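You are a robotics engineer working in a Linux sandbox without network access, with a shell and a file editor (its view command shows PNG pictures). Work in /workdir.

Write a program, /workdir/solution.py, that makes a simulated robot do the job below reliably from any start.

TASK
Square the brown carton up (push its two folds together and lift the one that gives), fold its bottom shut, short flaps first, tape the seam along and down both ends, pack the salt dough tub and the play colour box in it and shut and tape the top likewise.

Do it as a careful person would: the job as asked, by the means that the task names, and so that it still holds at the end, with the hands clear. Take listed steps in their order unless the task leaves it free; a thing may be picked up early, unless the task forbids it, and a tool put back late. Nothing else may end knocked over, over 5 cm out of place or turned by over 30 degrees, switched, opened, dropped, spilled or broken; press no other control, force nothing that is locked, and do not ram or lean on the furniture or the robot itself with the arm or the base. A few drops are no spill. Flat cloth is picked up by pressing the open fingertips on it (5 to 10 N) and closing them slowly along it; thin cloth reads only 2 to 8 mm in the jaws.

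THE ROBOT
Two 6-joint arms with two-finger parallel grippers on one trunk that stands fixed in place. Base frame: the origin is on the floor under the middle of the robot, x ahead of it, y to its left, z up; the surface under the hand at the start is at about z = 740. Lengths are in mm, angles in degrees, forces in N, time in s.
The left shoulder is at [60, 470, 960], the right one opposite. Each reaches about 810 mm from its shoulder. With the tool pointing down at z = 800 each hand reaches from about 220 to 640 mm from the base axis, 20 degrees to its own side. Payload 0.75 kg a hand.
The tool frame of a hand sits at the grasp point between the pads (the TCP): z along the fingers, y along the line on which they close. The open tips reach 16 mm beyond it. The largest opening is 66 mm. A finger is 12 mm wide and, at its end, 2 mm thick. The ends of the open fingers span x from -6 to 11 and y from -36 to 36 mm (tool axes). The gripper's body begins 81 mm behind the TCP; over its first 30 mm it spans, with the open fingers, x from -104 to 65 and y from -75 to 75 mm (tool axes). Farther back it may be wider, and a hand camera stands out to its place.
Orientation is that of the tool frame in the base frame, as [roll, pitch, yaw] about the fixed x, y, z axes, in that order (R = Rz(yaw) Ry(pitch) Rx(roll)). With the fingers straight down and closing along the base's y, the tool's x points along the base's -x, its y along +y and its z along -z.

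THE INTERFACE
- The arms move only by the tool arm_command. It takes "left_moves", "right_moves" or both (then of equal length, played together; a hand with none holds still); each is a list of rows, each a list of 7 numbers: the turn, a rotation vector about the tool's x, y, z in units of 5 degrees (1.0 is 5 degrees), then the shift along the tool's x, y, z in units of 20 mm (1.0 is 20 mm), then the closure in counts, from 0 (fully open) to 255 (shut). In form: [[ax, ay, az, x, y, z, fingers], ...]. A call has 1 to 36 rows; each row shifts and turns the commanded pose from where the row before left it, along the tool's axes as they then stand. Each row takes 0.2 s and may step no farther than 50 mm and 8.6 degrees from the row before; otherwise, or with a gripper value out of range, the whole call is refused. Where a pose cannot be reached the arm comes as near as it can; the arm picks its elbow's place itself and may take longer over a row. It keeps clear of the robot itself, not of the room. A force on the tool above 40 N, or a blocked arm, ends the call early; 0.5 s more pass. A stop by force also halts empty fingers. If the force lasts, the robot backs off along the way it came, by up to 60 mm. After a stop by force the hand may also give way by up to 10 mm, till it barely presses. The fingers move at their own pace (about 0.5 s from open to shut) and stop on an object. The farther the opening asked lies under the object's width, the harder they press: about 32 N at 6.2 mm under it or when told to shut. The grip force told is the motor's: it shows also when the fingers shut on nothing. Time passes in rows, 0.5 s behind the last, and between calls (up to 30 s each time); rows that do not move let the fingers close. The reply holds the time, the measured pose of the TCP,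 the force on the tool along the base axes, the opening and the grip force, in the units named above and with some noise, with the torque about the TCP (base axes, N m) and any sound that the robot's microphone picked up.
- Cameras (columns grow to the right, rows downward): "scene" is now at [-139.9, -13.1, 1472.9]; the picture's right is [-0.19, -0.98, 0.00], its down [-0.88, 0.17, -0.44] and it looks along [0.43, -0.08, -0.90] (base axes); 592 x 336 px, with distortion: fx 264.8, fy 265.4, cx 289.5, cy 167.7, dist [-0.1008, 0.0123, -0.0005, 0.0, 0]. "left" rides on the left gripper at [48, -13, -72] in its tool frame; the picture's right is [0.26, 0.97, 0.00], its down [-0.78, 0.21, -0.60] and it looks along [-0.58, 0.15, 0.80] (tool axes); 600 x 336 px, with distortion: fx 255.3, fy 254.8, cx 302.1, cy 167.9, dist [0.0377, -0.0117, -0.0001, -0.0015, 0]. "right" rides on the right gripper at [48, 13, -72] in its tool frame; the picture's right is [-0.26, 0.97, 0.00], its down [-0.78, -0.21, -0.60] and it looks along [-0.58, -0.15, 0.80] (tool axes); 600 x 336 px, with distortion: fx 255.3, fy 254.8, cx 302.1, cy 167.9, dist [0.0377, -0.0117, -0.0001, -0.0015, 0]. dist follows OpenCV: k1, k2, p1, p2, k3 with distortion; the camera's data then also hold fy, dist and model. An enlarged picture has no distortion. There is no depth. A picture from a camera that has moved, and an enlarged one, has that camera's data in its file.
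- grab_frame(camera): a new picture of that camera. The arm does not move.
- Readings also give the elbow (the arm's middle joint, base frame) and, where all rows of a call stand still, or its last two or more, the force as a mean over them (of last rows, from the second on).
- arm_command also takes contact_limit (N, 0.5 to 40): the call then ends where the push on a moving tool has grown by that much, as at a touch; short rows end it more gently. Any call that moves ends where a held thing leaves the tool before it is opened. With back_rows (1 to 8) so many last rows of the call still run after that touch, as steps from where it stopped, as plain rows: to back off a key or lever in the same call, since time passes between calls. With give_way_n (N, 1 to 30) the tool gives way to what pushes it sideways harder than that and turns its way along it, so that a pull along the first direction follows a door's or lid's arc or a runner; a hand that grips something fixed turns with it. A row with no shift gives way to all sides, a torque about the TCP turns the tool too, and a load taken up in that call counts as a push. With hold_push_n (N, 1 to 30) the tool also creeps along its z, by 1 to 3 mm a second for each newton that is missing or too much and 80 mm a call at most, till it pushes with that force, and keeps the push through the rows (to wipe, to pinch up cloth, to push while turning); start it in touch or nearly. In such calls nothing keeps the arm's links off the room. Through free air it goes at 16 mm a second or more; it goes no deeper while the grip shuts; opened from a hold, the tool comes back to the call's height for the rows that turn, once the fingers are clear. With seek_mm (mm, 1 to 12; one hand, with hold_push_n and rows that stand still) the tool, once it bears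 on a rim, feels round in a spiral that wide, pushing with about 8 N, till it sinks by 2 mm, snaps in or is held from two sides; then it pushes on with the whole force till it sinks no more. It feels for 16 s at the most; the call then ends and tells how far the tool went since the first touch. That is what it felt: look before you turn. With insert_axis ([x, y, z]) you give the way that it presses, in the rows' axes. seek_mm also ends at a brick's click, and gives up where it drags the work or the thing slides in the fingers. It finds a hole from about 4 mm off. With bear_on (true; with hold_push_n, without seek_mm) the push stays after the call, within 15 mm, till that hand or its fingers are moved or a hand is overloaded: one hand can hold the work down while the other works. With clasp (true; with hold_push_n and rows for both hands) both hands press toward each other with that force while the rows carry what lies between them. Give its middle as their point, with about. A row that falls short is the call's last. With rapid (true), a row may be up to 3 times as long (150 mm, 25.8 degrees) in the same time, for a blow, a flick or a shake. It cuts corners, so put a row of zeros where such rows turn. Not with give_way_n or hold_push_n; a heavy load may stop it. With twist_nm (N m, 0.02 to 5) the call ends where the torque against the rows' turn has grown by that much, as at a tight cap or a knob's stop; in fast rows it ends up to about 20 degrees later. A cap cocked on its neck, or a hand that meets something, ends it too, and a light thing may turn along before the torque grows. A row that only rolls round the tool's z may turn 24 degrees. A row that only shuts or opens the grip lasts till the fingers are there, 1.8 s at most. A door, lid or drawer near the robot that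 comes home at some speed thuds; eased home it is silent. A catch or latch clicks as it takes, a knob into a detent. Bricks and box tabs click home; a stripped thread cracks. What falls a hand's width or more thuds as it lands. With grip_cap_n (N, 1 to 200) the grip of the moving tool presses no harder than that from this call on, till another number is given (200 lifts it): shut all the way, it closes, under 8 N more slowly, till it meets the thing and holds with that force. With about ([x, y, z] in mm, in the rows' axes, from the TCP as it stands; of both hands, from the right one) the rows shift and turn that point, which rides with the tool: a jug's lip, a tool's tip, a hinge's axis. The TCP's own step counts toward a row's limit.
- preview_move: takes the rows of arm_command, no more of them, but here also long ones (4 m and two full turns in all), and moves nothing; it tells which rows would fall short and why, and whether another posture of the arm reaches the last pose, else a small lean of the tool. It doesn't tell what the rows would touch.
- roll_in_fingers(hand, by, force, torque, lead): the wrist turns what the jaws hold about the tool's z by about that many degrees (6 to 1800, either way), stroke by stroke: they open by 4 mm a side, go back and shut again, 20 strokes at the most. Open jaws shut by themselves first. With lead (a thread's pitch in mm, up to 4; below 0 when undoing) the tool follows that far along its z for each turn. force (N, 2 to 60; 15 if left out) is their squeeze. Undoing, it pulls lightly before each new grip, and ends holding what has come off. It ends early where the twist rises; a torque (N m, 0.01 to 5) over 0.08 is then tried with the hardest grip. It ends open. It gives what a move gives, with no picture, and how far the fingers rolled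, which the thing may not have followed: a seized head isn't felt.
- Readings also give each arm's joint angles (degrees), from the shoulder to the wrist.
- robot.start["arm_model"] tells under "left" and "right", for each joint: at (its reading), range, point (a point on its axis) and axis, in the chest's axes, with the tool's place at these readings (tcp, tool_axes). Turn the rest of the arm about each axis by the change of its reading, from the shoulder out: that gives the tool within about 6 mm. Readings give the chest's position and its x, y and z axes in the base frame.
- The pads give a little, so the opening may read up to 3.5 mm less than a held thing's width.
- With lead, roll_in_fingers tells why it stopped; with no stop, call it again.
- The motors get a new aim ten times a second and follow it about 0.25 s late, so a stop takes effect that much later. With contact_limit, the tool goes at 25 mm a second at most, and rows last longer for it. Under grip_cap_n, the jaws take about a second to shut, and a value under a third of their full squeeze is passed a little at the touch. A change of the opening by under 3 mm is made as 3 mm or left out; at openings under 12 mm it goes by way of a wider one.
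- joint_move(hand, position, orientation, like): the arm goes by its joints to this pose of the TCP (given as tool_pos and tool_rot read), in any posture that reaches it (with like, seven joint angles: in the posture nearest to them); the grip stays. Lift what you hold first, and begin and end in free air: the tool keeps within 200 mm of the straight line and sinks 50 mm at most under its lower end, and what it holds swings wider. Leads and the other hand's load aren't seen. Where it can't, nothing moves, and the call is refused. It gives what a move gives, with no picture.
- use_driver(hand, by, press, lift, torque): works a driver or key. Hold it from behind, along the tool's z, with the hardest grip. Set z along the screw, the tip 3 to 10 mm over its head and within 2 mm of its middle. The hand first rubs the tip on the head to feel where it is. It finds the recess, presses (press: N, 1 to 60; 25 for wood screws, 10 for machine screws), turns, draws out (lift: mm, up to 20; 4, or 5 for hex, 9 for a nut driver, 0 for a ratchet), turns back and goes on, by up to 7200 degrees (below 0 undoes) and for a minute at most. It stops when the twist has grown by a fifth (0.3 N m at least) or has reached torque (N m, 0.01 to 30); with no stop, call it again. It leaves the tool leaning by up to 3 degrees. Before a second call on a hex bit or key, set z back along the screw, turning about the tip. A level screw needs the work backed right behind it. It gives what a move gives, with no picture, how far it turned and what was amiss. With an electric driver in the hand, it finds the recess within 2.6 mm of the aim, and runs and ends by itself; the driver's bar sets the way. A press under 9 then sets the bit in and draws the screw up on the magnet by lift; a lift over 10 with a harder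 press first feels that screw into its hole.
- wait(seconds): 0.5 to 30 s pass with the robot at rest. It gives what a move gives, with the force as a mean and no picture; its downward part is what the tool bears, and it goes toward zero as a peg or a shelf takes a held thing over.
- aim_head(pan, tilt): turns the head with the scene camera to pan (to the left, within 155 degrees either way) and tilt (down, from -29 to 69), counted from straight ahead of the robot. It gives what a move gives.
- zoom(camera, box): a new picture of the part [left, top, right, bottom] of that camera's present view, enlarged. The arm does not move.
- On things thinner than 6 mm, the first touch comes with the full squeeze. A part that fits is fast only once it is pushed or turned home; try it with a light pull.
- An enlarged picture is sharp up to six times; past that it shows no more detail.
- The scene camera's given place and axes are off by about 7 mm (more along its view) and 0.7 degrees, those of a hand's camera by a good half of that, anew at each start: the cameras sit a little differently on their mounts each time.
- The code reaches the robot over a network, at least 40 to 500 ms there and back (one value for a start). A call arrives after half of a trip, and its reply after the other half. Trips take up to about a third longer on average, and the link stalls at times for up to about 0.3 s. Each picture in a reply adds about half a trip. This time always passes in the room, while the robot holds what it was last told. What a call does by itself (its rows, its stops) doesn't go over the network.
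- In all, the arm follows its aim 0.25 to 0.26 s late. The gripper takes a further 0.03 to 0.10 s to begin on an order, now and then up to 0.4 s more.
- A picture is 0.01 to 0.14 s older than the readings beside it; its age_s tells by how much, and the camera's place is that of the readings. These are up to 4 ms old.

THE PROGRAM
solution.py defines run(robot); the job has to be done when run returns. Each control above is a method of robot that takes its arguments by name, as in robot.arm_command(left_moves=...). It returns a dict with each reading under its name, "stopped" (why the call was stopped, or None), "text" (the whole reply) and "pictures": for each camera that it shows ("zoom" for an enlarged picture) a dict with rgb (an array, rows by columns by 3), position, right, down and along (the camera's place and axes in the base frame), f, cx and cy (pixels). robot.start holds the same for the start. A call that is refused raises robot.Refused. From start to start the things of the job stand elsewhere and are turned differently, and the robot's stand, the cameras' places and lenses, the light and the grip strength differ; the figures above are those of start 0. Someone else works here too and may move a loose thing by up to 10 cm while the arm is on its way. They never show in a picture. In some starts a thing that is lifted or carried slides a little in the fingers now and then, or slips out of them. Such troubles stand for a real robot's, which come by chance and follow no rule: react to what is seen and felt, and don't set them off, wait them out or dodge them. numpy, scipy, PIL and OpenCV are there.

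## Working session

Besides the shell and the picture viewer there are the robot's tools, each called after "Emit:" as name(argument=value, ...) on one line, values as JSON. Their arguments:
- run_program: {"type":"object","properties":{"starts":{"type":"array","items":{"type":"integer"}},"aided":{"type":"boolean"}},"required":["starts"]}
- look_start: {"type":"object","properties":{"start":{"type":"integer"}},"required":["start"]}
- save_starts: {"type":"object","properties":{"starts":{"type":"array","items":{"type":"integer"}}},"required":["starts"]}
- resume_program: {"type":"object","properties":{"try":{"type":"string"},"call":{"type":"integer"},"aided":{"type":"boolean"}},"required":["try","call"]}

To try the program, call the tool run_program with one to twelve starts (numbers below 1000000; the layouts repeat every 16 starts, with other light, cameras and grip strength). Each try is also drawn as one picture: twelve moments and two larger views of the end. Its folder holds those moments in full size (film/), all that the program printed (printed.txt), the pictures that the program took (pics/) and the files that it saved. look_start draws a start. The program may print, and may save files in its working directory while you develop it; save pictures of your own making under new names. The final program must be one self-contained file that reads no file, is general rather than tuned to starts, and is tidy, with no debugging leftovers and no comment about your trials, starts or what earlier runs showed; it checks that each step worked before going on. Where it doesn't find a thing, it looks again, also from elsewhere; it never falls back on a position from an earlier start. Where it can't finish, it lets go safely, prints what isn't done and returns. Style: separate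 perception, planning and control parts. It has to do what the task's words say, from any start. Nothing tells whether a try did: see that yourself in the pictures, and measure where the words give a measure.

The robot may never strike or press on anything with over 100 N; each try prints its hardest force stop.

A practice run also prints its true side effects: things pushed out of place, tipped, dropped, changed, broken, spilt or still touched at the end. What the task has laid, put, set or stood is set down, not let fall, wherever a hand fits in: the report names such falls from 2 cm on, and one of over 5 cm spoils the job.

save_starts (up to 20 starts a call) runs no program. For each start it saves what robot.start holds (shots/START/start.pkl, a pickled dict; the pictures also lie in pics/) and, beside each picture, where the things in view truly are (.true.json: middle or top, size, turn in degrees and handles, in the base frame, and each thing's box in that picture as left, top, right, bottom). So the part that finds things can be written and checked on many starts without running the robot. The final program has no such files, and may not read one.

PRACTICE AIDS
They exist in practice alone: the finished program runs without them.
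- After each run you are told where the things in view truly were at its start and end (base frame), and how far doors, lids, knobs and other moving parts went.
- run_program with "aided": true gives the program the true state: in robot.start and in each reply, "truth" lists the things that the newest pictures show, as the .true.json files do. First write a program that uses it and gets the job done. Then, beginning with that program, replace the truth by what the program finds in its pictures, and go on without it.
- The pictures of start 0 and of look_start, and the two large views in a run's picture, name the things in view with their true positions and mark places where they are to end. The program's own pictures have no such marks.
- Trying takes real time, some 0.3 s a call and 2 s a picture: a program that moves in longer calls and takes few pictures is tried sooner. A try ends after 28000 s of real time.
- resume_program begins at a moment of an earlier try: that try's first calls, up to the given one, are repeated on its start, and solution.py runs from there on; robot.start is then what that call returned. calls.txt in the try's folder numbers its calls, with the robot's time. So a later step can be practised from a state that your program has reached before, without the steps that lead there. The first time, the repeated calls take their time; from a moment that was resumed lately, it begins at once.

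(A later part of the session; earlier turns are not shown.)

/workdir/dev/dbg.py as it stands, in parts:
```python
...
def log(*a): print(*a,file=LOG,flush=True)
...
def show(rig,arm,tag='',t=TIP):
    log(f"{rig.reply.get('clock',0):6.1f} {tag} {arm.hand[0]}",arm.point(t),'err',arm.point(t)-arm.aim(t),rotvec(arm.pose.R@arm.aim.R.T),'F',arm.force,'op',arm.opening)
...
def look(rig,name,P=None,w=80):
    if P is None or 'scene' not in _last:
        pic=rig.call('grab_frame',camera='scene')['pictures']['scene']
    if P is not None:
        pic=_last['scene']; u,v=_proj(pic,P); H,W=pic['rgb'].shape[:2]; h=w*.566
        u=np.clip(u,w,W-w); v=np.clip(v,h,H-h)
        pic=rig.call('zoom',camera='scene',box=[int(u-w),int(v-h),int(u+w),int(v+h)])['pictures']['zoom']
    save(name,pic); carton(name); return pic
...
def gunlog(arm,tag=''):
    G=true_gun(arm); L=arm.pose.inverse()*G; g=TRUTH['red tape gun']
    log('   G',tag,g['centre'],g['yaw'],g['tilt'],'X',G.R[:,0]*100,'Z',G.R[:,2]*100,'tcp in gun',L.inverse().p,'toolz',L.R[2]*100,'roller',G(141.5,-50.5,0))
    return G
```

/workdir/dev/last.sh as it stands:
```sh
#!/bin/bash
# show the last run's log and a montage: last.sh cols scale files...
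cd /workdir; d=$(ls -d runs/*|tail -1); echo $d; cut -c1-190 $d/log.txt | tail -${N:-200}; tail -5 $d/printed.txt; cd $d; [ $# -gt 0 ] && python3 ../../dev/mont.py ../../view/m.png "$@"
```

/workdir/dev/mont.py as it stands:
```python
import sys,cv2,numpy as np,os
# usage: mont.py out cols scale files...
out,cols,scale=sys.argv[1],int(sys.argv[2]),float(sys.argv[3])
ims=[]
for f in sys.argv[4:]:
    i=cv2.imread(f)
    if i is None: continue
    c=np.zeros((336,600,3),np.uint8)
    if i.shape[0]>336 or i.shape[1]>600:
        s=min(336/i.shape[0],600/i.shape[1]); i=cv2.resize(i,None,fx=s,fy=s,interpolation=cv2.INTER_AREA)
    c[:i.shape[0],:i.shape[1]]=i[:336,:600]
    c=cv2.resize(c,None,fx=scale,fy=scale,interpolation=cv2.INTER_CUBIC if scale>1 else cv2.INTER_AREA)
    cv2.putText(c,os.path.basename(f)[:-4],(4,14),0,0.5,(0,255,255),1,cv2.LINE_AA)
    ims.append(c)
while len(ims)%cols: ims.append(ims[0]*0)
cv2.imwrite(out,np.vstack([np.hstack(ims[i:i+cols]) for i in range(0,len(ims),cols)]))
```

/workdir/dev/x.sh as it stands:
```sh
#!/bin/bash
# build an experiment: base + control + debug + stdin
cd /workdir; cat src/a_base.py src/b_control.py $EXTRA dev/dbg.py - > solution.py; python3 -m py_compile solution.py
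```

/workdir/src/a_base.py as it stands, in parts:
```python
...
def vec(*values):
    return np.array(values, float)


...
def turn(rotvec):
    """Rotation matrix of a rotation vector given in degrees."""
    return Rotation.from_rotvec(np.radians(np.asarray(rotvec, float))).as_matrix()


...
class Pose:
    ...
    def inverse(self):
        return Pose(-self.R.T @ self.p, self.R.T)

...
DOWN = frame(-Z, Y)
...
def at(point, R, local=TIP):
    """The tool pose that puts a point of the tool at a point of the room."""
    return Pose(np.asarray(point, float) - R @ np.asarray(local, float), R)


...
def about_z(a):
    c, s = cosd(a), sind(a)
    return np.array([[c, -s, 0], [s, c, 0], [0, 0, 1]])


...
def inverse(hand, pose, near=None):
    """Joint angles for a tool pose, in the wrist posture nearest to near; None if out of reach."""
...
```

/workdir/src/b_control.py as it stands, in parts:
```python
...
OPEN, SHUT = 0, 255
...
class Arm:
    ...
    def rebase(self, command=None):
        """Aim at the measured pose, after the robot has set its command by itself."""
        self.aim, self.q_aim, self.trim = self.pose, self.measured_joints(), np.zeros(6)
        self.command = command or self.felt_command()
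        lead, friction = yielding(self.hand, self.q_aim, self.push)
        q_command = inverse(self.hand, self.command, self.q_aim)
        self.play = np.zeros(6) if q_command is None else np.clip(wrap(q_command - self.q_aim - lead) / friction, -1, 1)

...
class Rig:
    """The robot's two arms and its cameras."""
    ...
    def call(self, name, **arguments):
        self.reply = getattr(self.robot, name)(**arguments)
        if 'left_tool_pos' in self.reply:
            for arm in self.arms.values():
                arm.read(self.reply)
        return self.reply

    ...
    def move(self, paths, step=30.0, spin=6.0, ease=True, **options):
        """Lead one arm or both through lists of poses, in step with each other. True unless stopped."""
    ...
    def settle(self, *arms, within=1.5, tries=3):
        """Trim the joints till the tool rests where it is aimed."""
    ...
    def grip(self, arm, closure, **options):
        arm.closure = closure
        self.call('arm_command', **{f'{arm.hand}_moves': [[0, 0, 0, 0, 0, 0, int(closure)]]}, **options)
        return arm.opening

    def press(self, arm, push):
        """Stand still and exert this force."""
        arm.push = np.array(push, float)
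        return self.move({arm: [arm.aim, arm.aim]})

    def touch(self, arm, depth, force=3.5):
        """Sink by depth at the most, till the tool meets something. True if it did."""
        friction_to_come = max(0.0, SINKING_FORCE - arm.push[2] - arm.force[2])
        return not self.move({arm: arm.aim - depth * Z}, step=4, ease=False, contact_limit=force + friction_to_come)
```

View /workdir/view/m.png

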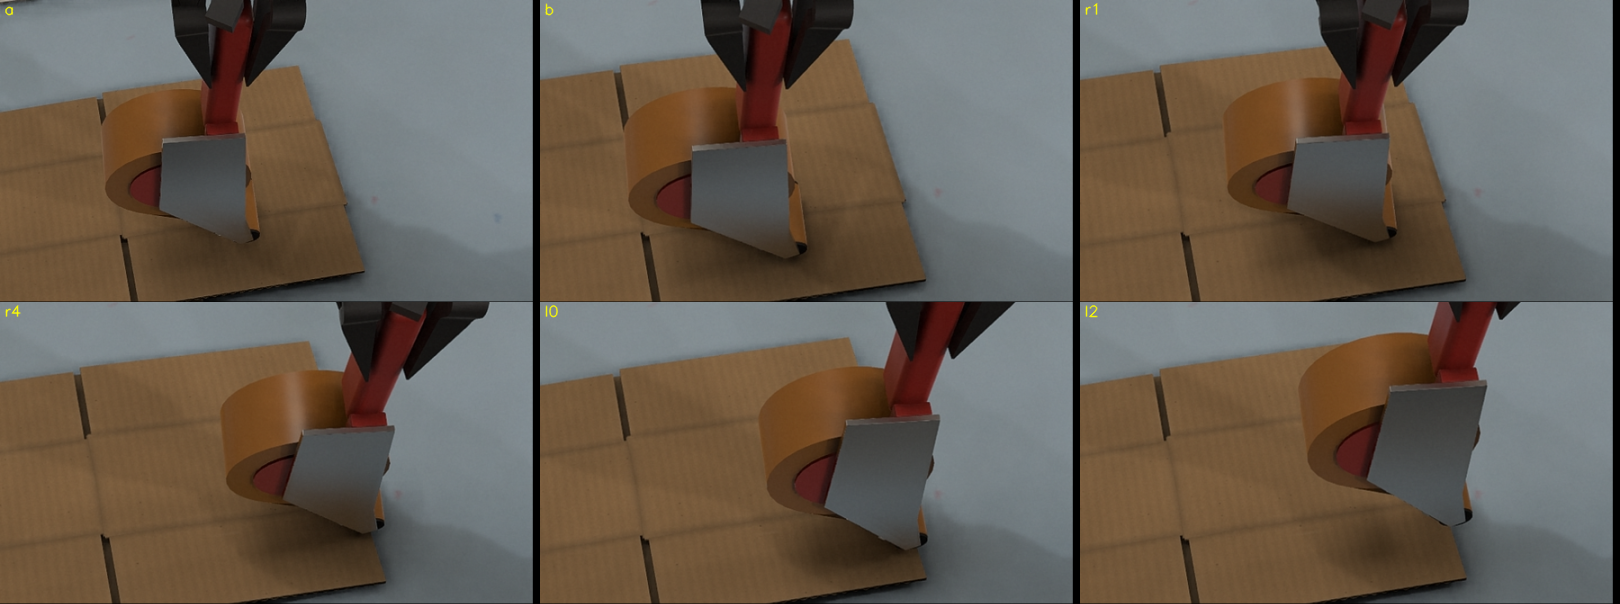

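```bash
cd /workdir; sed -n 20,26p runs/022_start12/calls.txt | cut -c1-150; dev/x.sh <<'EOF'
def run(robot):
    rig=Rig(robot); L,R=rig.left,rig.right
    R.push=vec(0,0,4.5); R.rebase()
    rig.grip(R,SHUT,grip_cap_n=200)
    rig.call('aim_head',pan=-10,tilt=55); look(rig,'s0'); G=gunlog(R)
    rl=R.pose.inverse()(G(141.5,-50.5,0)); log('roller local',rl)
    Rt=DOWN
    rig.move({R:at((403,-110,800),Rt,rl)},step=20); rig.settle(R); show(rig,R,'above',rl); look(rig,'a',(390,-170,800),70); gunlog(R)
    hit=rig.touch(R,60,force=4); show(rig,R,f'touch {hit}',rl); look(rig,'b',(390,-170,780),60); gunlog(R)
    rig.press(R,(0,0,-7)); show(rig,R,'press',rl)
    for k in range(3):
        rig.move({R:R.aim-25*Y},step=9); show(rig,R,f'roll',rl); look(rig,f'r{k}',(390,-170,780),60); gunlog(R)
    R.push=vec(0,0,4.5)
    for k in range(3):
        rig.move({R:R.aim+15*Z},step=9); show(rig,R,f'lift',rl); look(rig,f'l{k}',(390,-170,780),60); gunlog(R)
EOF
```

```text
20 18.3 s zoom
21 19.6 s arm_command
22 19.6 s zoom
23 19.8 s grab_frame
24 21.1 s arm_command
25 22.7 s wait
26 22.7 s zoom
```

Emit:
resume_program(try="022_start12", call=29, aided=true)

```text
start 12: the program ran to its end; ended at 43 s after 22 calls; force stops 0; side effects: parcel gun is still touched; picture: runs/024_start12/film.png
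truly, at the start (base frame, mm): brown carton middle [403.0, 5.0, 742.0], turned -90.0 degrees; salt dough tub middle [442.0, 196.0, 771.0], turned 13.0 degrees; brown carton inside top [361.0, 5.0, 813.0], turned -90.0 degrees; play colour box middle [466.0, 296.0, 765.0], turned -91.0 degrees; brown carton back bottom flap middle [319.0, -135.0, 751.0], turned to 0.0 degrees (shut 90.0, open 0.0); brown carton back wall middle [403.0, -135.0, 751.0], turned to 178.0 degrees (shut 90.0, open 0.0); brown carton front bottom flap middle [319.0, 5.0, 742.0], turned to 0.0 degrees (shut 90.0, open 0.0); brown carton left bottom flap middle [323.0, 35.0, 748.0], turned to 0.0 degrees (shut 90.0, open 0.0); brown carton back top flap middle [487.0, -135.0, 751.0], turned to 0.0 degrees (shut 90.0, open 0.0); brown carton left wall middle [403.0, 35.0, 748.0], turned to 2.0 degrees (shut 90.0, open 0.0); brown carton front top flap middle [487.0, 5.0, 742.0], turned to 0.0 degrees (shut 90.0, open 0.0); brown carton left top flap middle [483.0, 35.0, 748.0], turned to 0.0 degrees (shut 90.0, open 0.0); pin cap middle [423.0, 450.0, 749.0], turned 90.0 degrees; press piston middle [528.0, 445.0, 777.0], turned 90.0 degrees; noodle die middle [328.0, 450.0, 747.0], turned 90.0 degrees; red tape gun middle [442.0, -371.0, 769.0], turned 10.0 degrees
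truly, at the end (base frame, mm): brown carton middle [403.0, 5.0, 742.0], turned -90.0 degrees; salt dough tub middle [442.0, 196.0, 771.0], turned 13.0 degrees; brown carton inside top [361.0, 5.0, 813.0], turned -90.0 degrees; play colour box middle [466.0, 296.0, 765.0], turned -91.0 degrees; red tape gun middle [404.0, -155.0, 975.0], turned 165.0 degrees; noodle die middle [328.0, 450.0, 747.0], turned 90.0 degrees; brown carton left bottom flap middle [323.0, 35.0, 748.0], turned to 0.0 degrees (shut 90.0, open 0.0); brown carton back wall middle [403.0, -135.0, 751.0], turned to 178.0 degrees (shut 90.0, open 0.0); pin cap middle [423.0, 450.0, 749.0], turned 90.0 degrees; brown carton left wall middle [403.0, 35.0, 748.0], turned to 2.0 degrees (shut 90.0, open 0.0); brown carton back bottom flap middle [319.0, -135.0, 751.0], turned to 0.0 degrees (shut 90.0, open 0.0); brown carton back top flap middle [487.0, -135.0, 751.0], turned to 0.0 degrees (shut 90.0, open 0.0); brown carton front bottom flap middle [319.0, 5.0, 742.0], turned to 0.0 degrees (shut 90.0, open 0.0); press piston middle [528.0, 445.0, 777.0], turned 90.0 degrees; brown carton left top flap middle [483.0, 35.0, 748.0], turned to 0.0 degrees (shut 90.0, open 0.0); star die middle [338.0, 540.0, 747.0], turned 90.0 degrees
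truly, parts that move: brown carton back bottom flap turns from 90 (shut) to 0 (open) degrees: 0 at the start, 0 to 0 on the way, 0 at the end; brown carton back wall turns from 90 (shut) to 0 (open) degrees: 178 at the start, 178 to 178 on the way, 178 at the end; brown carton front bottom flap turns from 90 (shut) to 0 (open) degrees: 0 at the start, 0 to 0 on the way, 0 at the end; brown carton left bottom flap turns from 90 (shut) to 0 (open) degrees: 0 at the start, 0 to 0 on the way, 0 at the end; brown carton back top flap turns from 90 (shut) to 0 (open) degrees: 0 at the start, 0 to 0 on the way, 0 at the end; brown carton left wall turns from 90 (shut) to 0 (open) degrees: 2 at the start, 2 to 2 on the way, 2 at the end; brown carton front top flap turns from 90 (shut) to 0 (open) degrees: 0 at the start, 0 to 0 on the way, 0 at the end; brown carton left top flap turns from 90 (shut) to 0 (open) degrees: 0 at the start, 0 to 0 on the way, 0 at the end
```

```bash
cd /workdir; dev/last.sh 3 0.9 a.png b.png r0.png r2.png l0.png l2.png | cut -c1-165 | sed 's/bbf.*//' 
```

```text
runs/024_start12
   T s0 ([403.0, 5.0, 742.0], -90.0, 0) btf=0 fbf=0 ftf=0 lbf=0 ltf=0 lw=2 rtf=-0
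   G  [489.0, -355.0, 943.0] 111.0 91 X [ -2.7   6.5 -99.8] Z [99.  14.2 -1.7] tcp in gun [-105.8  -19.   -12.1] toolz [99.7 -6.8  2.4] roller [ 492.3 -395.6  798.4]
roller local [ -5.5 -14.8 249.1]
  33.7 above r [ 402.1 -112.3  799.3] err [-0.9 -2.3 -0.7] [-0.3  0.2  0. ] F [-5.7 -7.5 -7.5] op 21.6
   T a ([403.0, 5.0, 742.0], -90.0, 0) 
   G  [400.0, -78.0, 943.0] 153.0 94 X [ -7.1   3.  -99.7] Z [99.7  2.2 -7. ] tcp in gun [-105.4  -14.8  -10.3] toolz [99.7 -3.7  6.6] roller [ 391.  -124.2  800.3]
  35.0 touch True r [ 399.8 -114.   793. ] err [0. 0. 0.] [0. 0. 0.] F [-10.7 -11.7 -10.2] op 21.6
   T b ([403.0, 5.0, 742.0], -90.0, 0) 
   G  [399.0, -79.0, 937.0] 158.0 95 X [ -8.5   3.1 -99.6] Z [99.5 -5.1 -8.7] tcp in gun [-104.8  -15.   -10.7] toolz [99.6 -3.7  7.8] roller [ 384.3 -125.1  794.8]
  36.1 press r [ 400.6 -118.7  787.4] err [ 0.8 -4.7 -5.6] [-1.   0.3 -0.1] F [ 0.4  1.4 -0.1] op 21.6
  37.2 roll r [ 396.3 -150.9  772. ] err [ -3.5 -11.9 -21. ] [-2.5  1.7 -0.5] F [12.4 13.9  0.2] op 21.6
   T r0 ([403.0, 5.0, 742.0], -90.0, 0) 
   G  [400.0, -109.0, 914.0] -178.0 96 X [-10.5  -1.1 -99.4] Z [ 99.4  -4.2 -10.4] tcp in gun [-105.2  -15.3   -9.8] toolz [99.7 -4.   6.7] roller [ 383.1 -161.   77
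  38.5 roll r [ 396.4 -175.4  773.2] err [ -3.4 -11.4 -19.8] [-2.3  1.7 -0.5] F [11.7 12.9 -1. ] op 21.6
   T r1 ([403.0, 5.0, 742.0], -90.0, 0) 
   G  [400.0, -134.0, 915.0] 180.0 96 X [-10.5  -1.1 -99.4] Z [ 99.4  -4.2 -10.4] tcp in gun [-105.5  -15.7   -9.8] toolz [99.7 -3.6  6.7] roller [ 383.1 -186.   775
  39.8 roll r [ 395.6 -199.4  774. ] err [ -4.2 -10.4 -18.9] [-2.2  1.7 -0.5] F [11.1 10.8 -0.8] op 21.6
   T r2 ([403.0, 5.0, 742.0], -90.0, 0) 
   G  [399.0, -157.0, 916.0] 177.0 96 X [-10.4  -0.1 -99.5] Z [ 99.4  -4.  -10.4] tcp in gun [-105.6  -16.    -9.5] toolz [99.7 -4.5  6.7] roller [ 382.2 -207.6  775
  40.9 lift r [ 402.  -195.7  795.8] err [  2.1  -6.7 -12.2] [-1.5  0.8 -0.7] F [-3.8 -3.4 -9.2] op 21.6
   T l0 ([403.0, 5.0, 742.0], -90.0, 0) 
   G  [403.0, -155.0, 938.0] 170.0 95 X [ -8.7   1.  -99.6] Z [99.6 -0.8 -8.7] tcp in gun [-105.9  -15.9   -9.7] toolz [99.7 -4.5  6.4] roller [ 390.2 -204.1  796.6]
  42.0 lift r [ 402.6 -195.8  814.4] err [ 2.8 -6.9 -8.6] [-1.3  0.5 -0.7] F [-7.5 -7.2 -9.2] op 21.6
   T l1 ([403.0, 5.0, 742.0], -90.0, 0) 
   G  [403.0, -156.0, 957.0] 168.0 95 X [ -8.6   1.  -99.6] Z [99.5 -5.6 -8.7] tcp in gun [-105.6  -16.3   -9.5] toolz [99.7 -3.9  7.1] roller [ 387.9 -205.   815.8]
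  43.1 lift r [ 403.3 -194.8  832.8] err [ 3.5 -5.8 -5.1] [-1.1  0.3 -0.8] F [-11.   -9.1 -10.7] op 21.6
   T l2 ([403.0, 5.0, 742.0], -90.0, 0) 
   G  [404.0, -155.0, 975.0] 165.0 95 X [ -8.4   2.1 -99.6] Z [ 99.1 -10.1  -8.6] tcp in gun [-106.2  -16.4   -9.8] toolz [99.6 -4.3  7.5] roller [ 386.9 -202.2  833
```

View /workdir/view/m.png

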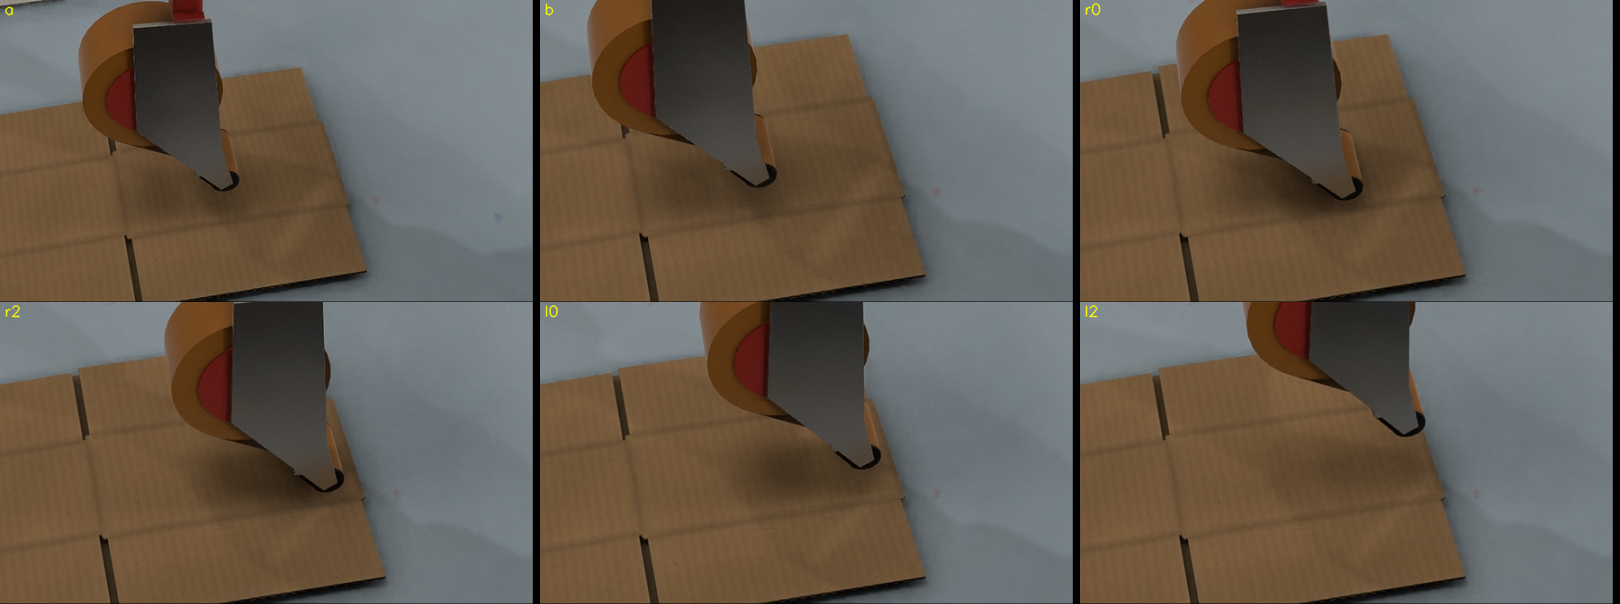

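```bash
cd /workdir; dev/x.sh <<'EOF'
def run(robot):
    rig=Rig(robot); L,R=rig.left,rig.right
    R.push=vec(0,0,4.5); R.rebase()
    rig.grip(R,SHUT,grip_cap_n=200)
    rig.call('aim_head',pan=-10,tilt=55); look(rig,'s0'); G=gunlog(R)
    rl=R.pose.inverse()(G(141.5,-50.5,0)); log('roller local',rl)
    Rt=DOWN
    rig.move({R:at((403,-110,800),Rt,rl)},step=20)
    rig.move({R:at((403,-110,764),Rt,rl)},step=10); show(rig,R,f'touch',rl); look(rig,'b',(390,-170,780),60); gunlog(R)
    rig.press(R,(0,0,-7)); show(rig,R,'press',rl)
    for k in range(3):
        rig.move({R:R.aim-25*Y},step=9); show(rig,R,f'roll',rl); look(rig,f'r{k}',(390,-170,780),60); gunlog(R)
    R.push=vec(0,0,4.5)
    for k in range(3):
        rig.move({R:R.aim+15*Z},step=9); show(rig,R,f'lift',rl); look(rig,f'l{k}',(390,-170,780),60); gunlog(R)
EOF
```

```text
(no output)
```

Emit:
resume_program(try="022_start12", call=29, aided=true)

```text
start 12: the program ran to its end; ended at 42 s after 19 calls; force stops 0; side effects: parcel gun is still touched; picture: runs/025_start12/film.png
truly, at the start (base frame, mm): brown carton middle [403.0, 5.0, 742.0], turned -90.0 degrees; salt dough tub middle [442.0, 196.0, 771.0], turned 13.0 degrees; brown carton inside top [361.0, 5.0, 813.0], turned -90.0 degrees; play colour box middle [466.0, 296.0, 765.0], turned -91.0 degrees; brown carton back bottom flap middle [319.0, -135.0, 751.0], turned to 0.0 degrees (shut 90.0, open 0.0); brown carton back wall middle [403.0, -135.0, 751.0], turned to 178.0 degrees (shut 90.0, open 0.0); brown carton front bottom flap middle [319.0, 5.0, 742.0], turned to 0.0 degrees (shut 90.0, open 0.0); brown carton left bottom flap middle [323.0, 35.0, 748.0], turned to 0.0 degrees (shut 90.0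, open 0.0); brown carton back top flap middle [487.0, -135.0, 751.0], turned to 0.0 degrees (shut 90.0, open 0.0); brown carton left wall middle [403.0, 35.0, 748.0], turned to 2.0 degrees (shut 90.0, open 0.0); brown carton front top flap middle [487.0, 5.0, 742.0], turned to 0.0 degrees (shut 90.0, open 0.0); brown carton left top flap middle [483.0, 35.0, 748.0], turned to 0.0 degrees (shut 90.0, open 0.0); pin cap middle [423.0, 450.0, 749.0], turned 90.0 degrees; press piston middle [528.0, 445.0, 777.0], turned 90.0 degrees; noodle die middle [328.0, 450.0, 747.0], turned 90.0 degrees; red tape gun middle [442.0, -371.0, 769.0], turned 10.0 degrees
truly, at the end (base frame, mm): brown carton middle [403.0, 5.0, 742.0], turned -90.0 degrees; salt dough tub middle [442.0, 196.0, 771.0], turned 13.0 degrees; brown carton inside top [361.0, 5.0, 813.0], turned -90.0 degrees; play colour box middle [466.0, 296.0, 765.0], turned -91.0 degrees; red tape gun middle [404.0, -152.0, 958.0], turned 137.0 degrees; brown carton back wall middle [403.0, -135.0, 751.0], turned to 178.0 degrees (shut 90.0, open 0.0); noodle die middle [328.0, 450.0, 747.0], turned 90.0 degrees; brown carton back bottom flap middle [319.0, -135.0, 751.0], turned to 0.0 degrees (shut 90.0, open 0.0); brown carton back top flap middle [487.0, -135.0, 751.0], turned to 0.0 degrees (shut 90.0, open 0.0); brown carton left bottom flap middle [323.0, 35.0, 748.0], turned to 0.0 degrees (shut 90.0, open 0.0); pin cap middle [423.0, 450.0, 749.0], turned 90.0 degrees; brown carton left wall middle [403.0, 35.0, 748.0], turned to 2.0 degrees (shut 90.0, open 0.0); brown carton front bottom flap middle [319.0, 5.0, 742.0], turned to -0.0 degrees (shut 90.0, open 0.0); press piston middle [528.0, 445.0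, 777.0], turned 90.0 degrees; brown carton left top flap middle [483.0, 35.0, 748.0], turned to 0.0 degrees (shut 90.0, open 0.0); brown carton front top flap middle [487.0, 5.0, 742.0], turned to -0.0 degrees (shut 90.0, open 0.0)
truly, parts that move: brown carton back bottom flap turns from 90 (shut) to 0 (open) degrees: 0 at the start, 0 to 0 on the way, 0 at the end; brown carton back wall turns from 90 (shut) to 0 (open) degrees: 178 at the start, 178 to 178 on the way, 178 at the end; brown carton front bottom flap turns from 90 (shut) to 0 (open) degrees: 0 at the start, 0 to 0 on the way, -0 at the end; brown carton left bottom flap turns from 90 (shut) to 0 (open) degrees: 0 at the start, 0 to 0 on the way, 0 at the end; brown carton back top flap turns from 90 (shut) to 0 (open) degrees: 0 at the start, 0 to 0 on the way, 0 at the end; brown carton left wall turns from 90 (shut) to 0 (open) degrees: 2 at the start, 2 to 2 on the way, 2 at the end; brown carton front top flap turns from 90 (shut) to 0 (open) degrees: 0 at the start, 0 to 0 on the way, -0 at the end; brown carton left top flap turns from 90 (shut) to 0 (open) degrees: 0 at the start, 0 to 0 on the way, 0 at the end
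```

```bash
cd /workdir; dev/last.sh 3 0.9 b.png r0.png r1.png r2.png l0.png l2.png | cut -c1-175 | sed 's/bbf.*//' 
```

```text
runs/025_start12
   T s0 ([403.0, 5.0, 742.0], -90.0, 0) btf=0 fbf=0 ftf=0 lbf=0 ltf=0 lw=2
   G  [489.0, -355.0, 943.0] 111.0 91 X [ -2.7   6.5 -99.8] Z [99.  14.2 -1.7] tcp in gun [-105.8  -19.   -12.1] toolz [99.7 -6.8  2.4] roller [ 492.3 -395.6  798.4]
roller local [ -5.5 -14.8 249.1]
  33.5 touch r [ 407.7 -110.4  768.7] err [ 4.7 -0.4  4.7] [ 0.1 -0.7 -0.3] F [14.1 14.4  0.4] op 21.6
   T b ([403.0, 5.0, 742.0], -90.0, 0) 
   G  [404.0, -77.0, 913.0] 143.0 94 X [ -6.6   4.4 -99.7] Z [99.6 -6.2 -6.9] tcp in gun [-104.9  -15.1  -10.8] toolz [99.6 -3.7  8.1] roller [ 391.3 -121.2  770. ]
  34.6 press r [ 403.5 -114.5  763.6] err [ 0.5 -4.5 -0.4] [-0.5 -0.1 -0.3] F [ 2.3  2.  -2.1] op 21.6
  35.8 roll r [ 404.5 -138.4  762.6] err [ 1.5 -3.4 -1.4] [-0.4  0.  -0.2] F [ 9.6 11.4  4.1] op 21.6
   T r0 ([403.0, 5.0, 745.0], -90.0, 2) 
   G  [402.0, -103.0, 906.0] 151.0 94 X [ -6.9   3.  -99.7] Z [99.7 -2.3 -7. ] tcp in gun [-105.6  -15.9   -9.9] toolz [99.7 -3.6  7. ] roller [ 391.  -149.2  763.4]
  37.1 roll r [ 404.  -163.5  761.6] err [ 1.  -3.5 -2.4] [-0.4  0.1 -0.2] F [ 9.6 11.2  2.4] op 21.6
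   T r1 ([403.0, 5.0, 745.0], -90.0, 2) 
   G  [402.0, -128.0, 906.0] 149.0 94 X [ -6.9   3.3 -99.7] Z [99.7 -1.9 -7. ] tcp in gun [-104.7  -15.8   -9.9] toolz [99.7 -3.8  6.8] roller [ 391.2 -173.8  763.3]
  38.5 roll r [ 403.1 -187.8  761.1] err [ 0.1 -2.8 -2.9] [-0.3  0.2 -0.3] F [9.2 9.2 2.1] op 21.6
   T r2 ([403.0, 5.0, 745.0], -90.0, 2) 
   G  [402.0, -152.0, 905.0] 147.0 94 X [ -6.6   4.4 -99.7] Z [99.6 -6.2 -6.9] tcp in gun [-105.4  -15.7   -9.5] toolz [99.7 -4.5  6.6] roller [ 389.3 -196.2  762. ]
  39.6 lift r [ 408.1 -185.5  783.3] err [ 5.1 -0.5  4.3] [ 0.3 -0.8 -0.2] F [ 0.4  1.9 -9.8] op 21.6
   T l0 ([403.0, 5.0, 742.0], -90.0, 0) 
   G  [404.0, -151.0, 927.0] 134.0 93 X [ -5.    5.1 -99.7] Z [99.8 -3.6 -5.2] tcp in gun [-105.9  -16.    -9.5] toolz [99.7 -4.3  6.6] roller [ 395.  -194.2  783.4]
  40.7 lift r [ 408.7 -186.   799.5] err [ 5.7 -1.   5.5] [ 0.3 -0.9 -0.2] F [-3.9 -3.  -9.2] op 21.6
   T l1 ([403.0, 5.0, 742.0], -90.0, 0) 
   G  [404.0, -151.0, 944.0] 132.0 93 X [ -5.    5.4 -99.7] Z [99.8 -3.4 -5.2] tcp in gun [-105.1  -16.2   -9.4] toolz [99.7 -4.6  6.8] roller [ 395.1 -193.8  800.3]
  41.8 lift r [ 407.7 -187.   814.3] err [ 4.7 -2.   5.3] [ 0.1 -0.7 -0.3] F [-10.7  -9.  -10.1] op 21.6
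   T l2 ([403.0, 5.0, 742.0], -90.0, 0) 
   G  [404.0, -152.0, 958.0] 137.0 93 X [ -5.    4.1 -99.8] Z [99.8 -3.8 -5.2] tcp in gun [-105.7  -16.7   -9.5] toolz [99.7 -3.7  6.4] roller [ 394.9 -196.6  814.8]
```

View /workdir/view/m.png

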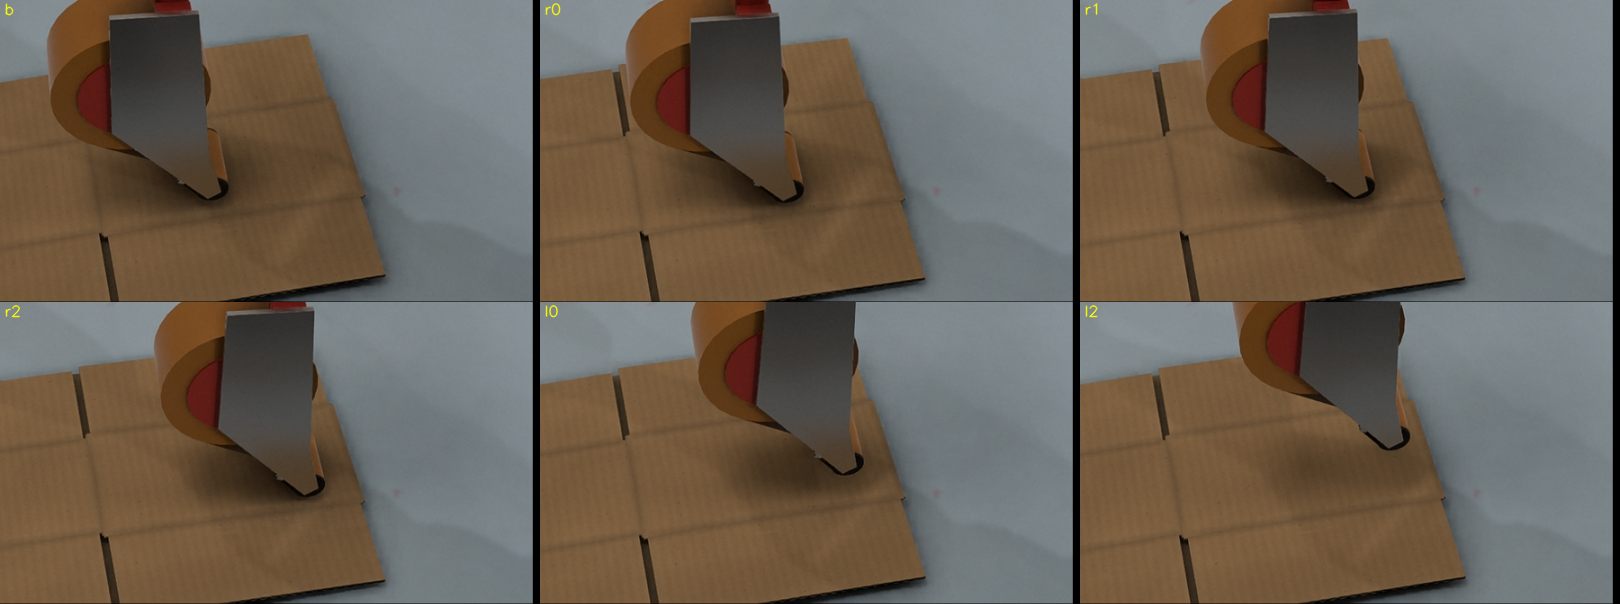

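```bash
cd /workdir; dev/x.sh <<'EOF'
def run(robot):
    rig=Rig(robot); L,R=rig.left,rig.right
    R.push=vec(0,0,4.5); R.rebase()
    rig.grip(R,SHUT,grip_cap_n=200)
    rig.call('aim_head',pan=-10,tilt=55); look(rig,'s0'); G=gunlog(R)
    rl=vec(-8,-22,249)
    rig.move({R:[at((420,-300,830),about_z(a)@DOWN,rl) for a in (0,60,120,180)]},spin=8); log(R.q)
    for j,lean in enumerate((-20,10,25,38)):
        Rt=turn([lean,0,0])@about_z(180)@DOWN
        R.push=vec(0,0,4.5)
        y0=-190 if lean>0 else -225
        rig.move({R:at((403,y0,800),Rt,rl)},step=20)
        rig.move({R:at((403,y0,760),Rt,rl)},step=10)
        rig.press(R,(0,0,-12)); show(rig,R,f'press {lean}',rl)
        rig.move({R:R.aim+(60 if lean>0 else 30)*Y},step=9); show(rig,R,f'roll',rl); look(rig,f'r{j}',(390,-170,780),60); gunlog(R)
        R.push=vec(0,0,4.5)
        rig.move({R:R.aim+25*Z},step=9); show(rig,R,f'lift',rl); look(rig,f'l{j}',(390,-170,780),60)
EOF
```

```text
(no output)
```

Emit:
resume_program(try="022_start12", call=29, aided=true)

```text
start 12: the program ran to its end; ended at 65 s after 32 calls; force stops 0; side effects: parcel gun is still touched; picture: runs/026_start12/film.png
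truly, at the start (base frame, mm): brown carton middle [403.0, 5.0, 742.0], turned -90.0 degrees; salt dough tub middle [442.0, 196.0, 771.0], turned 13.0 degrees; brown carton inside top [361.0, 5.0, 813.0], turned -90.0 degrees; play colour box middle [466.0, 296.0, 765.0], turned -91.0 degrees; brown carton back bottom flap middle [319.0, -135.0, 751.0], turned to 0.0 degrees (shut 90.0, open 0.0); brown carton back wall middle [403.0, -135.0, 751.0], turned to 178.0 degrees (shut 90.0, open 0.0); brown carton front bottom flap middle [319.0, 5.0, 742.0], turned to 0.0 degrees (shut 90.0, open 0.0); brown carton left bottom flap middle [323.0, 35.0, 748.0], turned to 0.0 degrees (shut 90.0, open 0.0); brown carton back top flap middle [487.0, -135.0, 751.0], turned to 0.0 degrees (shut 90.0, open 0.0); brown carton left wall middle [403.0, 35.0, 748.0], turned to 2.0 degrees (shut 90.0, open 0.0); brown carton front top flap middle [487.0, 5.0, 742.0], turned to 0.0 degrees (shut 90.0, open 0.0); brown carton left top flap middle [483.0, 35.0, 748.0], turned to 0.0 degrees (shut 90.0, open 0.0); pin cap middle [423.0, 450.0, 749.0], turned 90.0 degrees; press piston middle [528.0, 445.0, 777.0], turned 90.0 degrees; noodle die middle [328.0, 450.0, 747.0], turned 90.0 degrees; red tape gun middle [442.0, -371.0, 769.0], turned 10.0 degrees
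truly, at the end (base frame, mm): brown carton middle [403.0, 5.0, 742.0], turned -90.0 degrees; salt dough tub middle [442.0, 196.0, 771.0], turned 13.0 degrees; brown carton inside top [361.0, 5.0, 813.0], turned -90.0 degrees; play colour box middle [466.0, 296.0, 765.0], turned -91.0 degrees; red tape gun middle [415.0, -193.0, 958.0], turned 82.0 degrees; brown carton right wall middle [403.0, -165.0, 744.0], turned to 2.0 degrees (shut 90.0, open 0.0); noodle die middle [328.0, 450.0, 747.0], turned 90.0 degrees; brown carton back wall middle [403.0, -135.0, 751.0], turned to 178.0 degrees (shut 90.0, open 0.0); brown carton back top flap middle [487.0, -135.0, 751.0], turned to 0.0 degrees (shut 90.0, open 0.0); brown carton left bottom flap middle [323.0, 35.0, 748.0], turned to 0.0 degrees (shut 90.0, open 0.0); brown carton right bottom flap middle [323.0, -165.0, 744.0], turned to 0.0 degrees (shut 90.0, open 0.0); pin cap middle [423.0, 450.0, 749.0], turned 90.0 degrees; brown carton back bottom flap middle [319.0, -135.0, 751.0], turned to 0.0 degrees (shut 90.0, open 0.0); brown carton left wall middle [403.0, 35.0, 748.0], turned to 2.0 degrees (shut 90.0, open 0.0); brown carton front bottom flap middle [319.0, 5.0, 742.0], turned to -0.0 degrees (shut 90.0, open 0.0); press piston middle [528.0, 445.0, 777.0], turned 90.0 degrees
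truly, parts that move: brown carton back bottom flap turns from 90 (shut) to 0 (open) degrees: 0 at the start, 0 to 0 on the way, 0 at the end; brown carton back wall turns from 90 (shut) to 0 (open) degrees: 178 at the start, 178 to 178 on the way, 178 at the end; brown carton front bottom flap turns from 90 (shut) to 0 (open) degrees: 0 at the start, 0 to 0 on the way, -0 at the end; brown carton left bottom flap turns from 90 (shut) to 0 (open) degrees: 0 at the start, 0 to 0 on the way, 0 at the end; brown carton back top flap turns from 90 (shut) to 0 (open) degrees: 0 at the start, 0 to 0 on the way, 0 at the end; brown carton left wall turns from 90 (shut) to 0 (open) degrees: 2 at the start, 2 to 2 on the way, 2 at the end; brown carton front top flap turns from 90 (shut) to 0 (open) degrees: 0 at the start, 0 to 0 on the way, -0 at the end; brown carton left top flap turns from 90 (shut) to 0 (open) degrees: 0 at the start, 0 to 0 on the way, 0 at the end
```

```bash
cd /workdir; dev/last.sh 4 0.68 r0.png r1.png r2.png r3.png l0.png l1.png l2.png l3.png | cut -c1-175 | sed 's/bbf.*//' 
```

```text
runs/026_start12
   T s0 ([403.0, 5.0, 742.0], -90.0, 0) btf=0 fbf=0 ftf=0 lbf=0 ltf=0 lw=2
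   G  [489.0, -355.0, 943.0] 111.0 91 X [ -2.7   6.5 -99.8] Z [99.  14.2 -1.7] tcp in gun [-105.8  -19.   -12.1] toolz [99.7 -6.8  2.4] roller [ 492.3 -395.6  798.4]
[  21.7    6.8   76.8    0.    95.3 -158. ]
  40.0 press -20 r [ 407.9 -221.7  767.5] err [4.9 3.3 7.5] [ 0.9 -1.2 -0.5] F [-0.2 -1.7  5. ] op 21.6
  41.4 roll r [ 406.9 -198.6  762.2] err [ 3.9 -3.6  2.2] [-0.2 -0.6 -0.8] F [ -8.8 -10.8   4.3] op 22.6
   T r0 ([403.0, 5.0, 745.0], -90.0, 2) 
   G  [393.0, -192.0, 911.0] -95.0 89 X [ -3.5 -38.1 -92.4] Z [-99.9   5.    1.8] tcp in gun [-108.6  -19.5  -15.7] toolz [99.8 -4.  -3.9] roller [ 390.  -199.3  761. ]
  42.7 lift r [ 407.5 -192.5  790.9] err [4.5 2.5 5.9] [ 0.6 -0.7 -0.1] F [-11.9 -14.8 -10.3] op 21.6
   T l0 ([403.0, 5.0, 742.0], -90.0, 0) 
  47.4 press 10 r [ 398.  -196.2  750. ] err [ -5.   -6.2 -10. ] [-0.6  0.9 -0.1] F [ 1.2  0.2 -0.3] op 21.6
  49.4 roll r [ 401.7 -137.1  752. ] err [-1.3 -7.1 -8. ] [-0.8  0.6 -0.5] F [-8.  -6.8 -3.1] op 21.6
   T r1 ([403.0, 5.0, 745.0], -90.0, 2) 
   G  [394.0, -190.0, 890.0] 93.0 88 X [ -0.1  24.  -97.1] Z [-99.3  11.5   2.9] tcp in gun [-103.2  -18.6  -15.5] toolz [99.7  8.2 -0.1] roller [ 399.9 -107.3  764.7]
  50.7 lift r [ 409.6 -131.8  788.5] err [ 6.6 -1.8  3.5] [-0.1 -0.9 -0.6] F [ 1.6  0.  -9.1] op 21.6
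   T l1 ([403.0, 5.0, 742.0], -90.0, 0) 
   ! arm_command right hand out of reach, approached as far as the arm can: row 2 (row 2: joint 6 at its end (1 is at the shoulder); short by 10.0 mm and 0.0 degrees)
  54.9 press 25 r [ 396.4 -195.4  778.6] err [-12.9  -2.9 -15.1] [-0.5  2.4  0.1] F [ 0.7  0.2 -0.8] op 21.6
  56.9 roll r [ 397.3 -138.8  774.1] err [-12.1  -6.4 -19.6] [-1.   2.3 -0.2] F [-8.6 -4.2 -6.7] op 21.6
   T r2 ([403.0, 5.0, 742.0], -90.0, 0) 
   G  [397.0, -223.0, 897.0] 88.0 88 X [  2.1  47.8 -87.8] Z [-99.4  10.6   3.4] tcp in gun [-101.4  -15.1  -12.3] toolz [99.6  8.6  2.7] roller [ 405.5 -111.3  796.8]
  58.2 lift r [ 408.8 -132.1  815.8] err [-0.6  0.3 -2.9] [0.  0.4 0. ] F [ 0.8 -0.6 -9.7] op 21.6
   T l2 ([403.0, 5.0, 742.0], -90.0, 0) 
   ! arm_command right hand out of reach, approached as far as the arm can: row 3 (row 3: joint 6 at its end (1 is at the shoulder); short by 18.0 mm and 2.0 degrees)
   ! arm_command right hand out of reach, approached as far as the arm can: row 1 (row 1: joint 6 at its end (1 is at the shoulder); short by 11.0 mm and 2.0 degrees)
  61.2 press 38 r [ 407.5 -156.5  803. ] err [-2.9 -2.  -4.1] [ 0.1  0.6 -0.4] F [ 0.8  1.8 -0.7] op 21.6
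  63.2 roll r [ 414.8 -103.   799.3] err [ 4.5 -8.5 -7.7] [-0.5  0.7 -1.3] F [-8.3 -5.3 -6.6] op 21.6
   T r3 ([403.0, 5.0, 742.0], -90.0, 0) 
   G  [410.0, -198.0, 916.0] 85.0 89 X [  3.9  54.7 -83.7] Z [-99.5   9.7   1.7] tcp in gun [-100.   -14.4  -10.6] toolz [99.7  8.1  1.5] roller [420.  -78.7 825.3]
  64.5 lift r [423.9 -94.6 843.7] err [13.6 -0.1 11.6] [ 1.  -1.3 -1.2] F [ 1.5 -0.4 -9.9] op 21.6
   T l3 ([403.0, 5.0, 742.0], -90.0, 0) 
```

View /workdir/view/m.png

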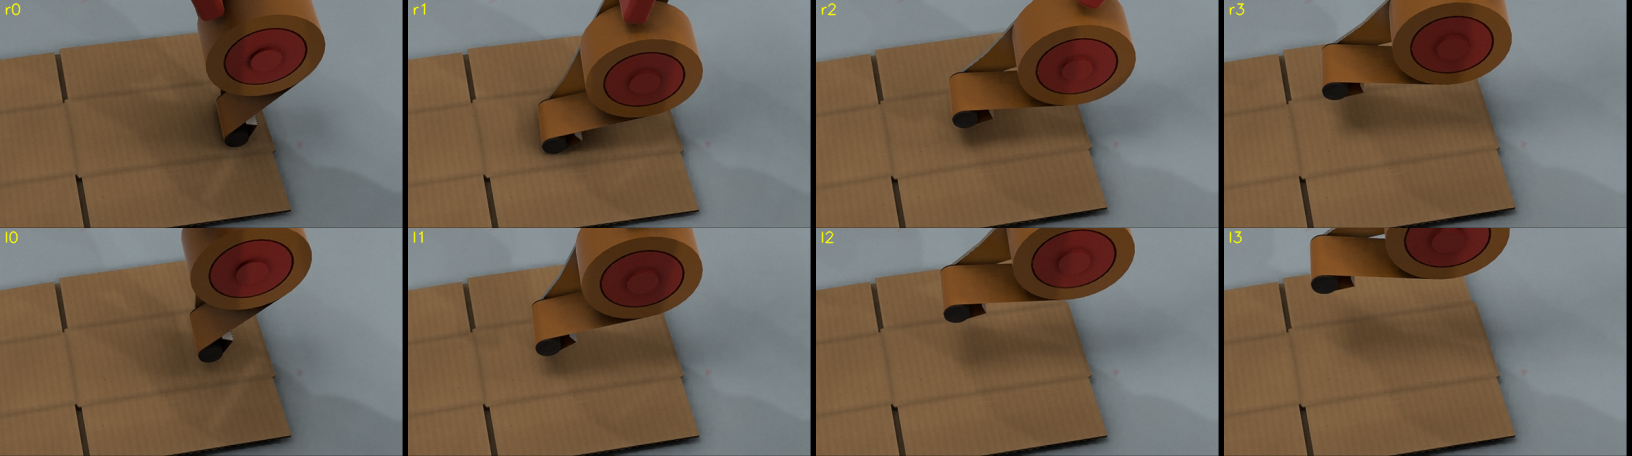

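```bash
cd /workdir
cat dev/lay.py | head -40; python3 dev/lay.py; python3 dev/mont.py view/m.png 4 0.68 $(for i in 0 1 2 3 4 5 6 7 8 9 10 11 12 13 14 15; do ls shots/$i/pics/*scene.png; done)
```

```text
import json,glob,numpy as np
for s in range(16):
    T={}
    for f in glob.glob(f'shots/{s}/pics/*.true.json'):
        t=json.load(open(f))
        for e in (t if isinstance(t,list) else t.get('things')): T[e['name']]=e
    f=lambda n:(f"({T[n]['centre'][0]:4.0f},{T[n]['centre'][1]:5.0f},{T[n].get('yaw',0):5.0f})" if n in T else '       -          ')
    oth=[f"{n.split()[-1]}({e['centre'][0]:.0f},{e['centre'][1]:.0f})" for n,e in T.items() if 'carton' not in n and n not in('salt dough tub','play colour box','red tape gun') and 'centre' in e]
    print(f'{s:2d} C',f('brown carton'),'tub',f('salt dough tub'),'box',f('play colour box'),'gun',f('red tape gun'),'leaf',f('carton leaflet'),' '.join(oth))
 0 C ( 472,  -96,  -92) tub ( 300,   72,  142) box ( 466,  128, -179) gun ( 436, -430,    5) leaf        -           die(328,350) cap(423,350) piston(528,345)
 1 C ( 351, -128, -100) tub ( 336,   49,  167) box ( 486,  142,  160) gun        -           leaf ( 599, -149,  -92) cap(373,300) die(278,300) piston(478,295)
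 2 C        -           tub ( 374,  152, -129) box ( 578,  174,   20) gun        -           leaf        -           dish(378,740) pin(493,745) block(493,745) lever(506,825) stand(536,615) die(388,490)
 3 C        -           tub ( 433,   96,  100) box ( 479,  200,   19) gun        -           leaf        -           pin(443,695) block(443,695) dish(328,690) lever(456,775) stand(485,565) die(338,440)
 4 C ( 405,   51,  -97) tub ( 414,  315,  116) box ( 372,  217,   -7) gun        -           leaf ( 625,  -40, -101) cap(373,450) die(278,450) piston(478,445)
 5 C ( 506, -174,  -85) tub ( 336,   -3,  124) box ( 523,  153,  -84) gun ( 487, -513,   -3) leaf        -           die(328,300) cap(423,300) piston(528,295)
 6 C ( 364,   16,  -81) tub ( 613,  196,   31) box ( 430,  217,   10) gun        -           leaf        -           die(378,350) cap(473,350) die(388,440) piston(578,345)
 7 C        -           tub ( 358,  201,  104) box ( 471,  241,  -55) gun ( 527, -363,   17) leaf ( 729,   11,  -78) die(378,450)
 8 C ( 482,  -61,  -67) tub ( 392,  213,  165) box ( 493,  262,   35) gun ( 517, -432,   -4) leaf        -           die(378,350) cap(473,350) die(388,440)
 9 C        -           tub ( 347,  111,  157) box ( 456,   36, -143) gun        -           leaf ( 645, -233,  -90) cap(373,250) die(278,250) piston(478,245) knob(383,340) die(288,340)
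10 C ( 365,  -69, -111) tub ( 327,  167,  158) box ( 461,  174,   99) gun        -           leaf        -           piston(478,395) cap(373,400) die(278,400) barrel(488,485)
11 C ( 403, -195,  -90) tub ( 414,   79,   88) box ( 519,  -40, -175) gun ( 442, -571,   10) leaf        -           die(328,250) cap(423,250) piston(528,245)
12 C ( 403,    5,  -90) tub ( 442,  196,   13) box ( 466,  296,  -91) gun ( 442, -371,   10) leaf        -           cap(423,450) piston(528,445) die(328,450)
13 C        -           tub ( 321,   33,  117) box ( 523,   30,   80) gun        -           leaf        -           pin(443,645) block(443,645) dish(328,640) lever(456,725) stand(486,515)
14 C        -           tub ( 338,   45, -177) box ( 340,  219,  -21) gun ( 469, -436,   -1) leaf        -           die(328,350) cap(423,350) piston(528,345) die(338,440)
15 C        -           tub ( 492,   74,  126) box ( 373,  150, -126) gun ( 473, -427,   20) leaf        -           die(378,350) cap(473,350) piston(578,345) die(388,440)
```

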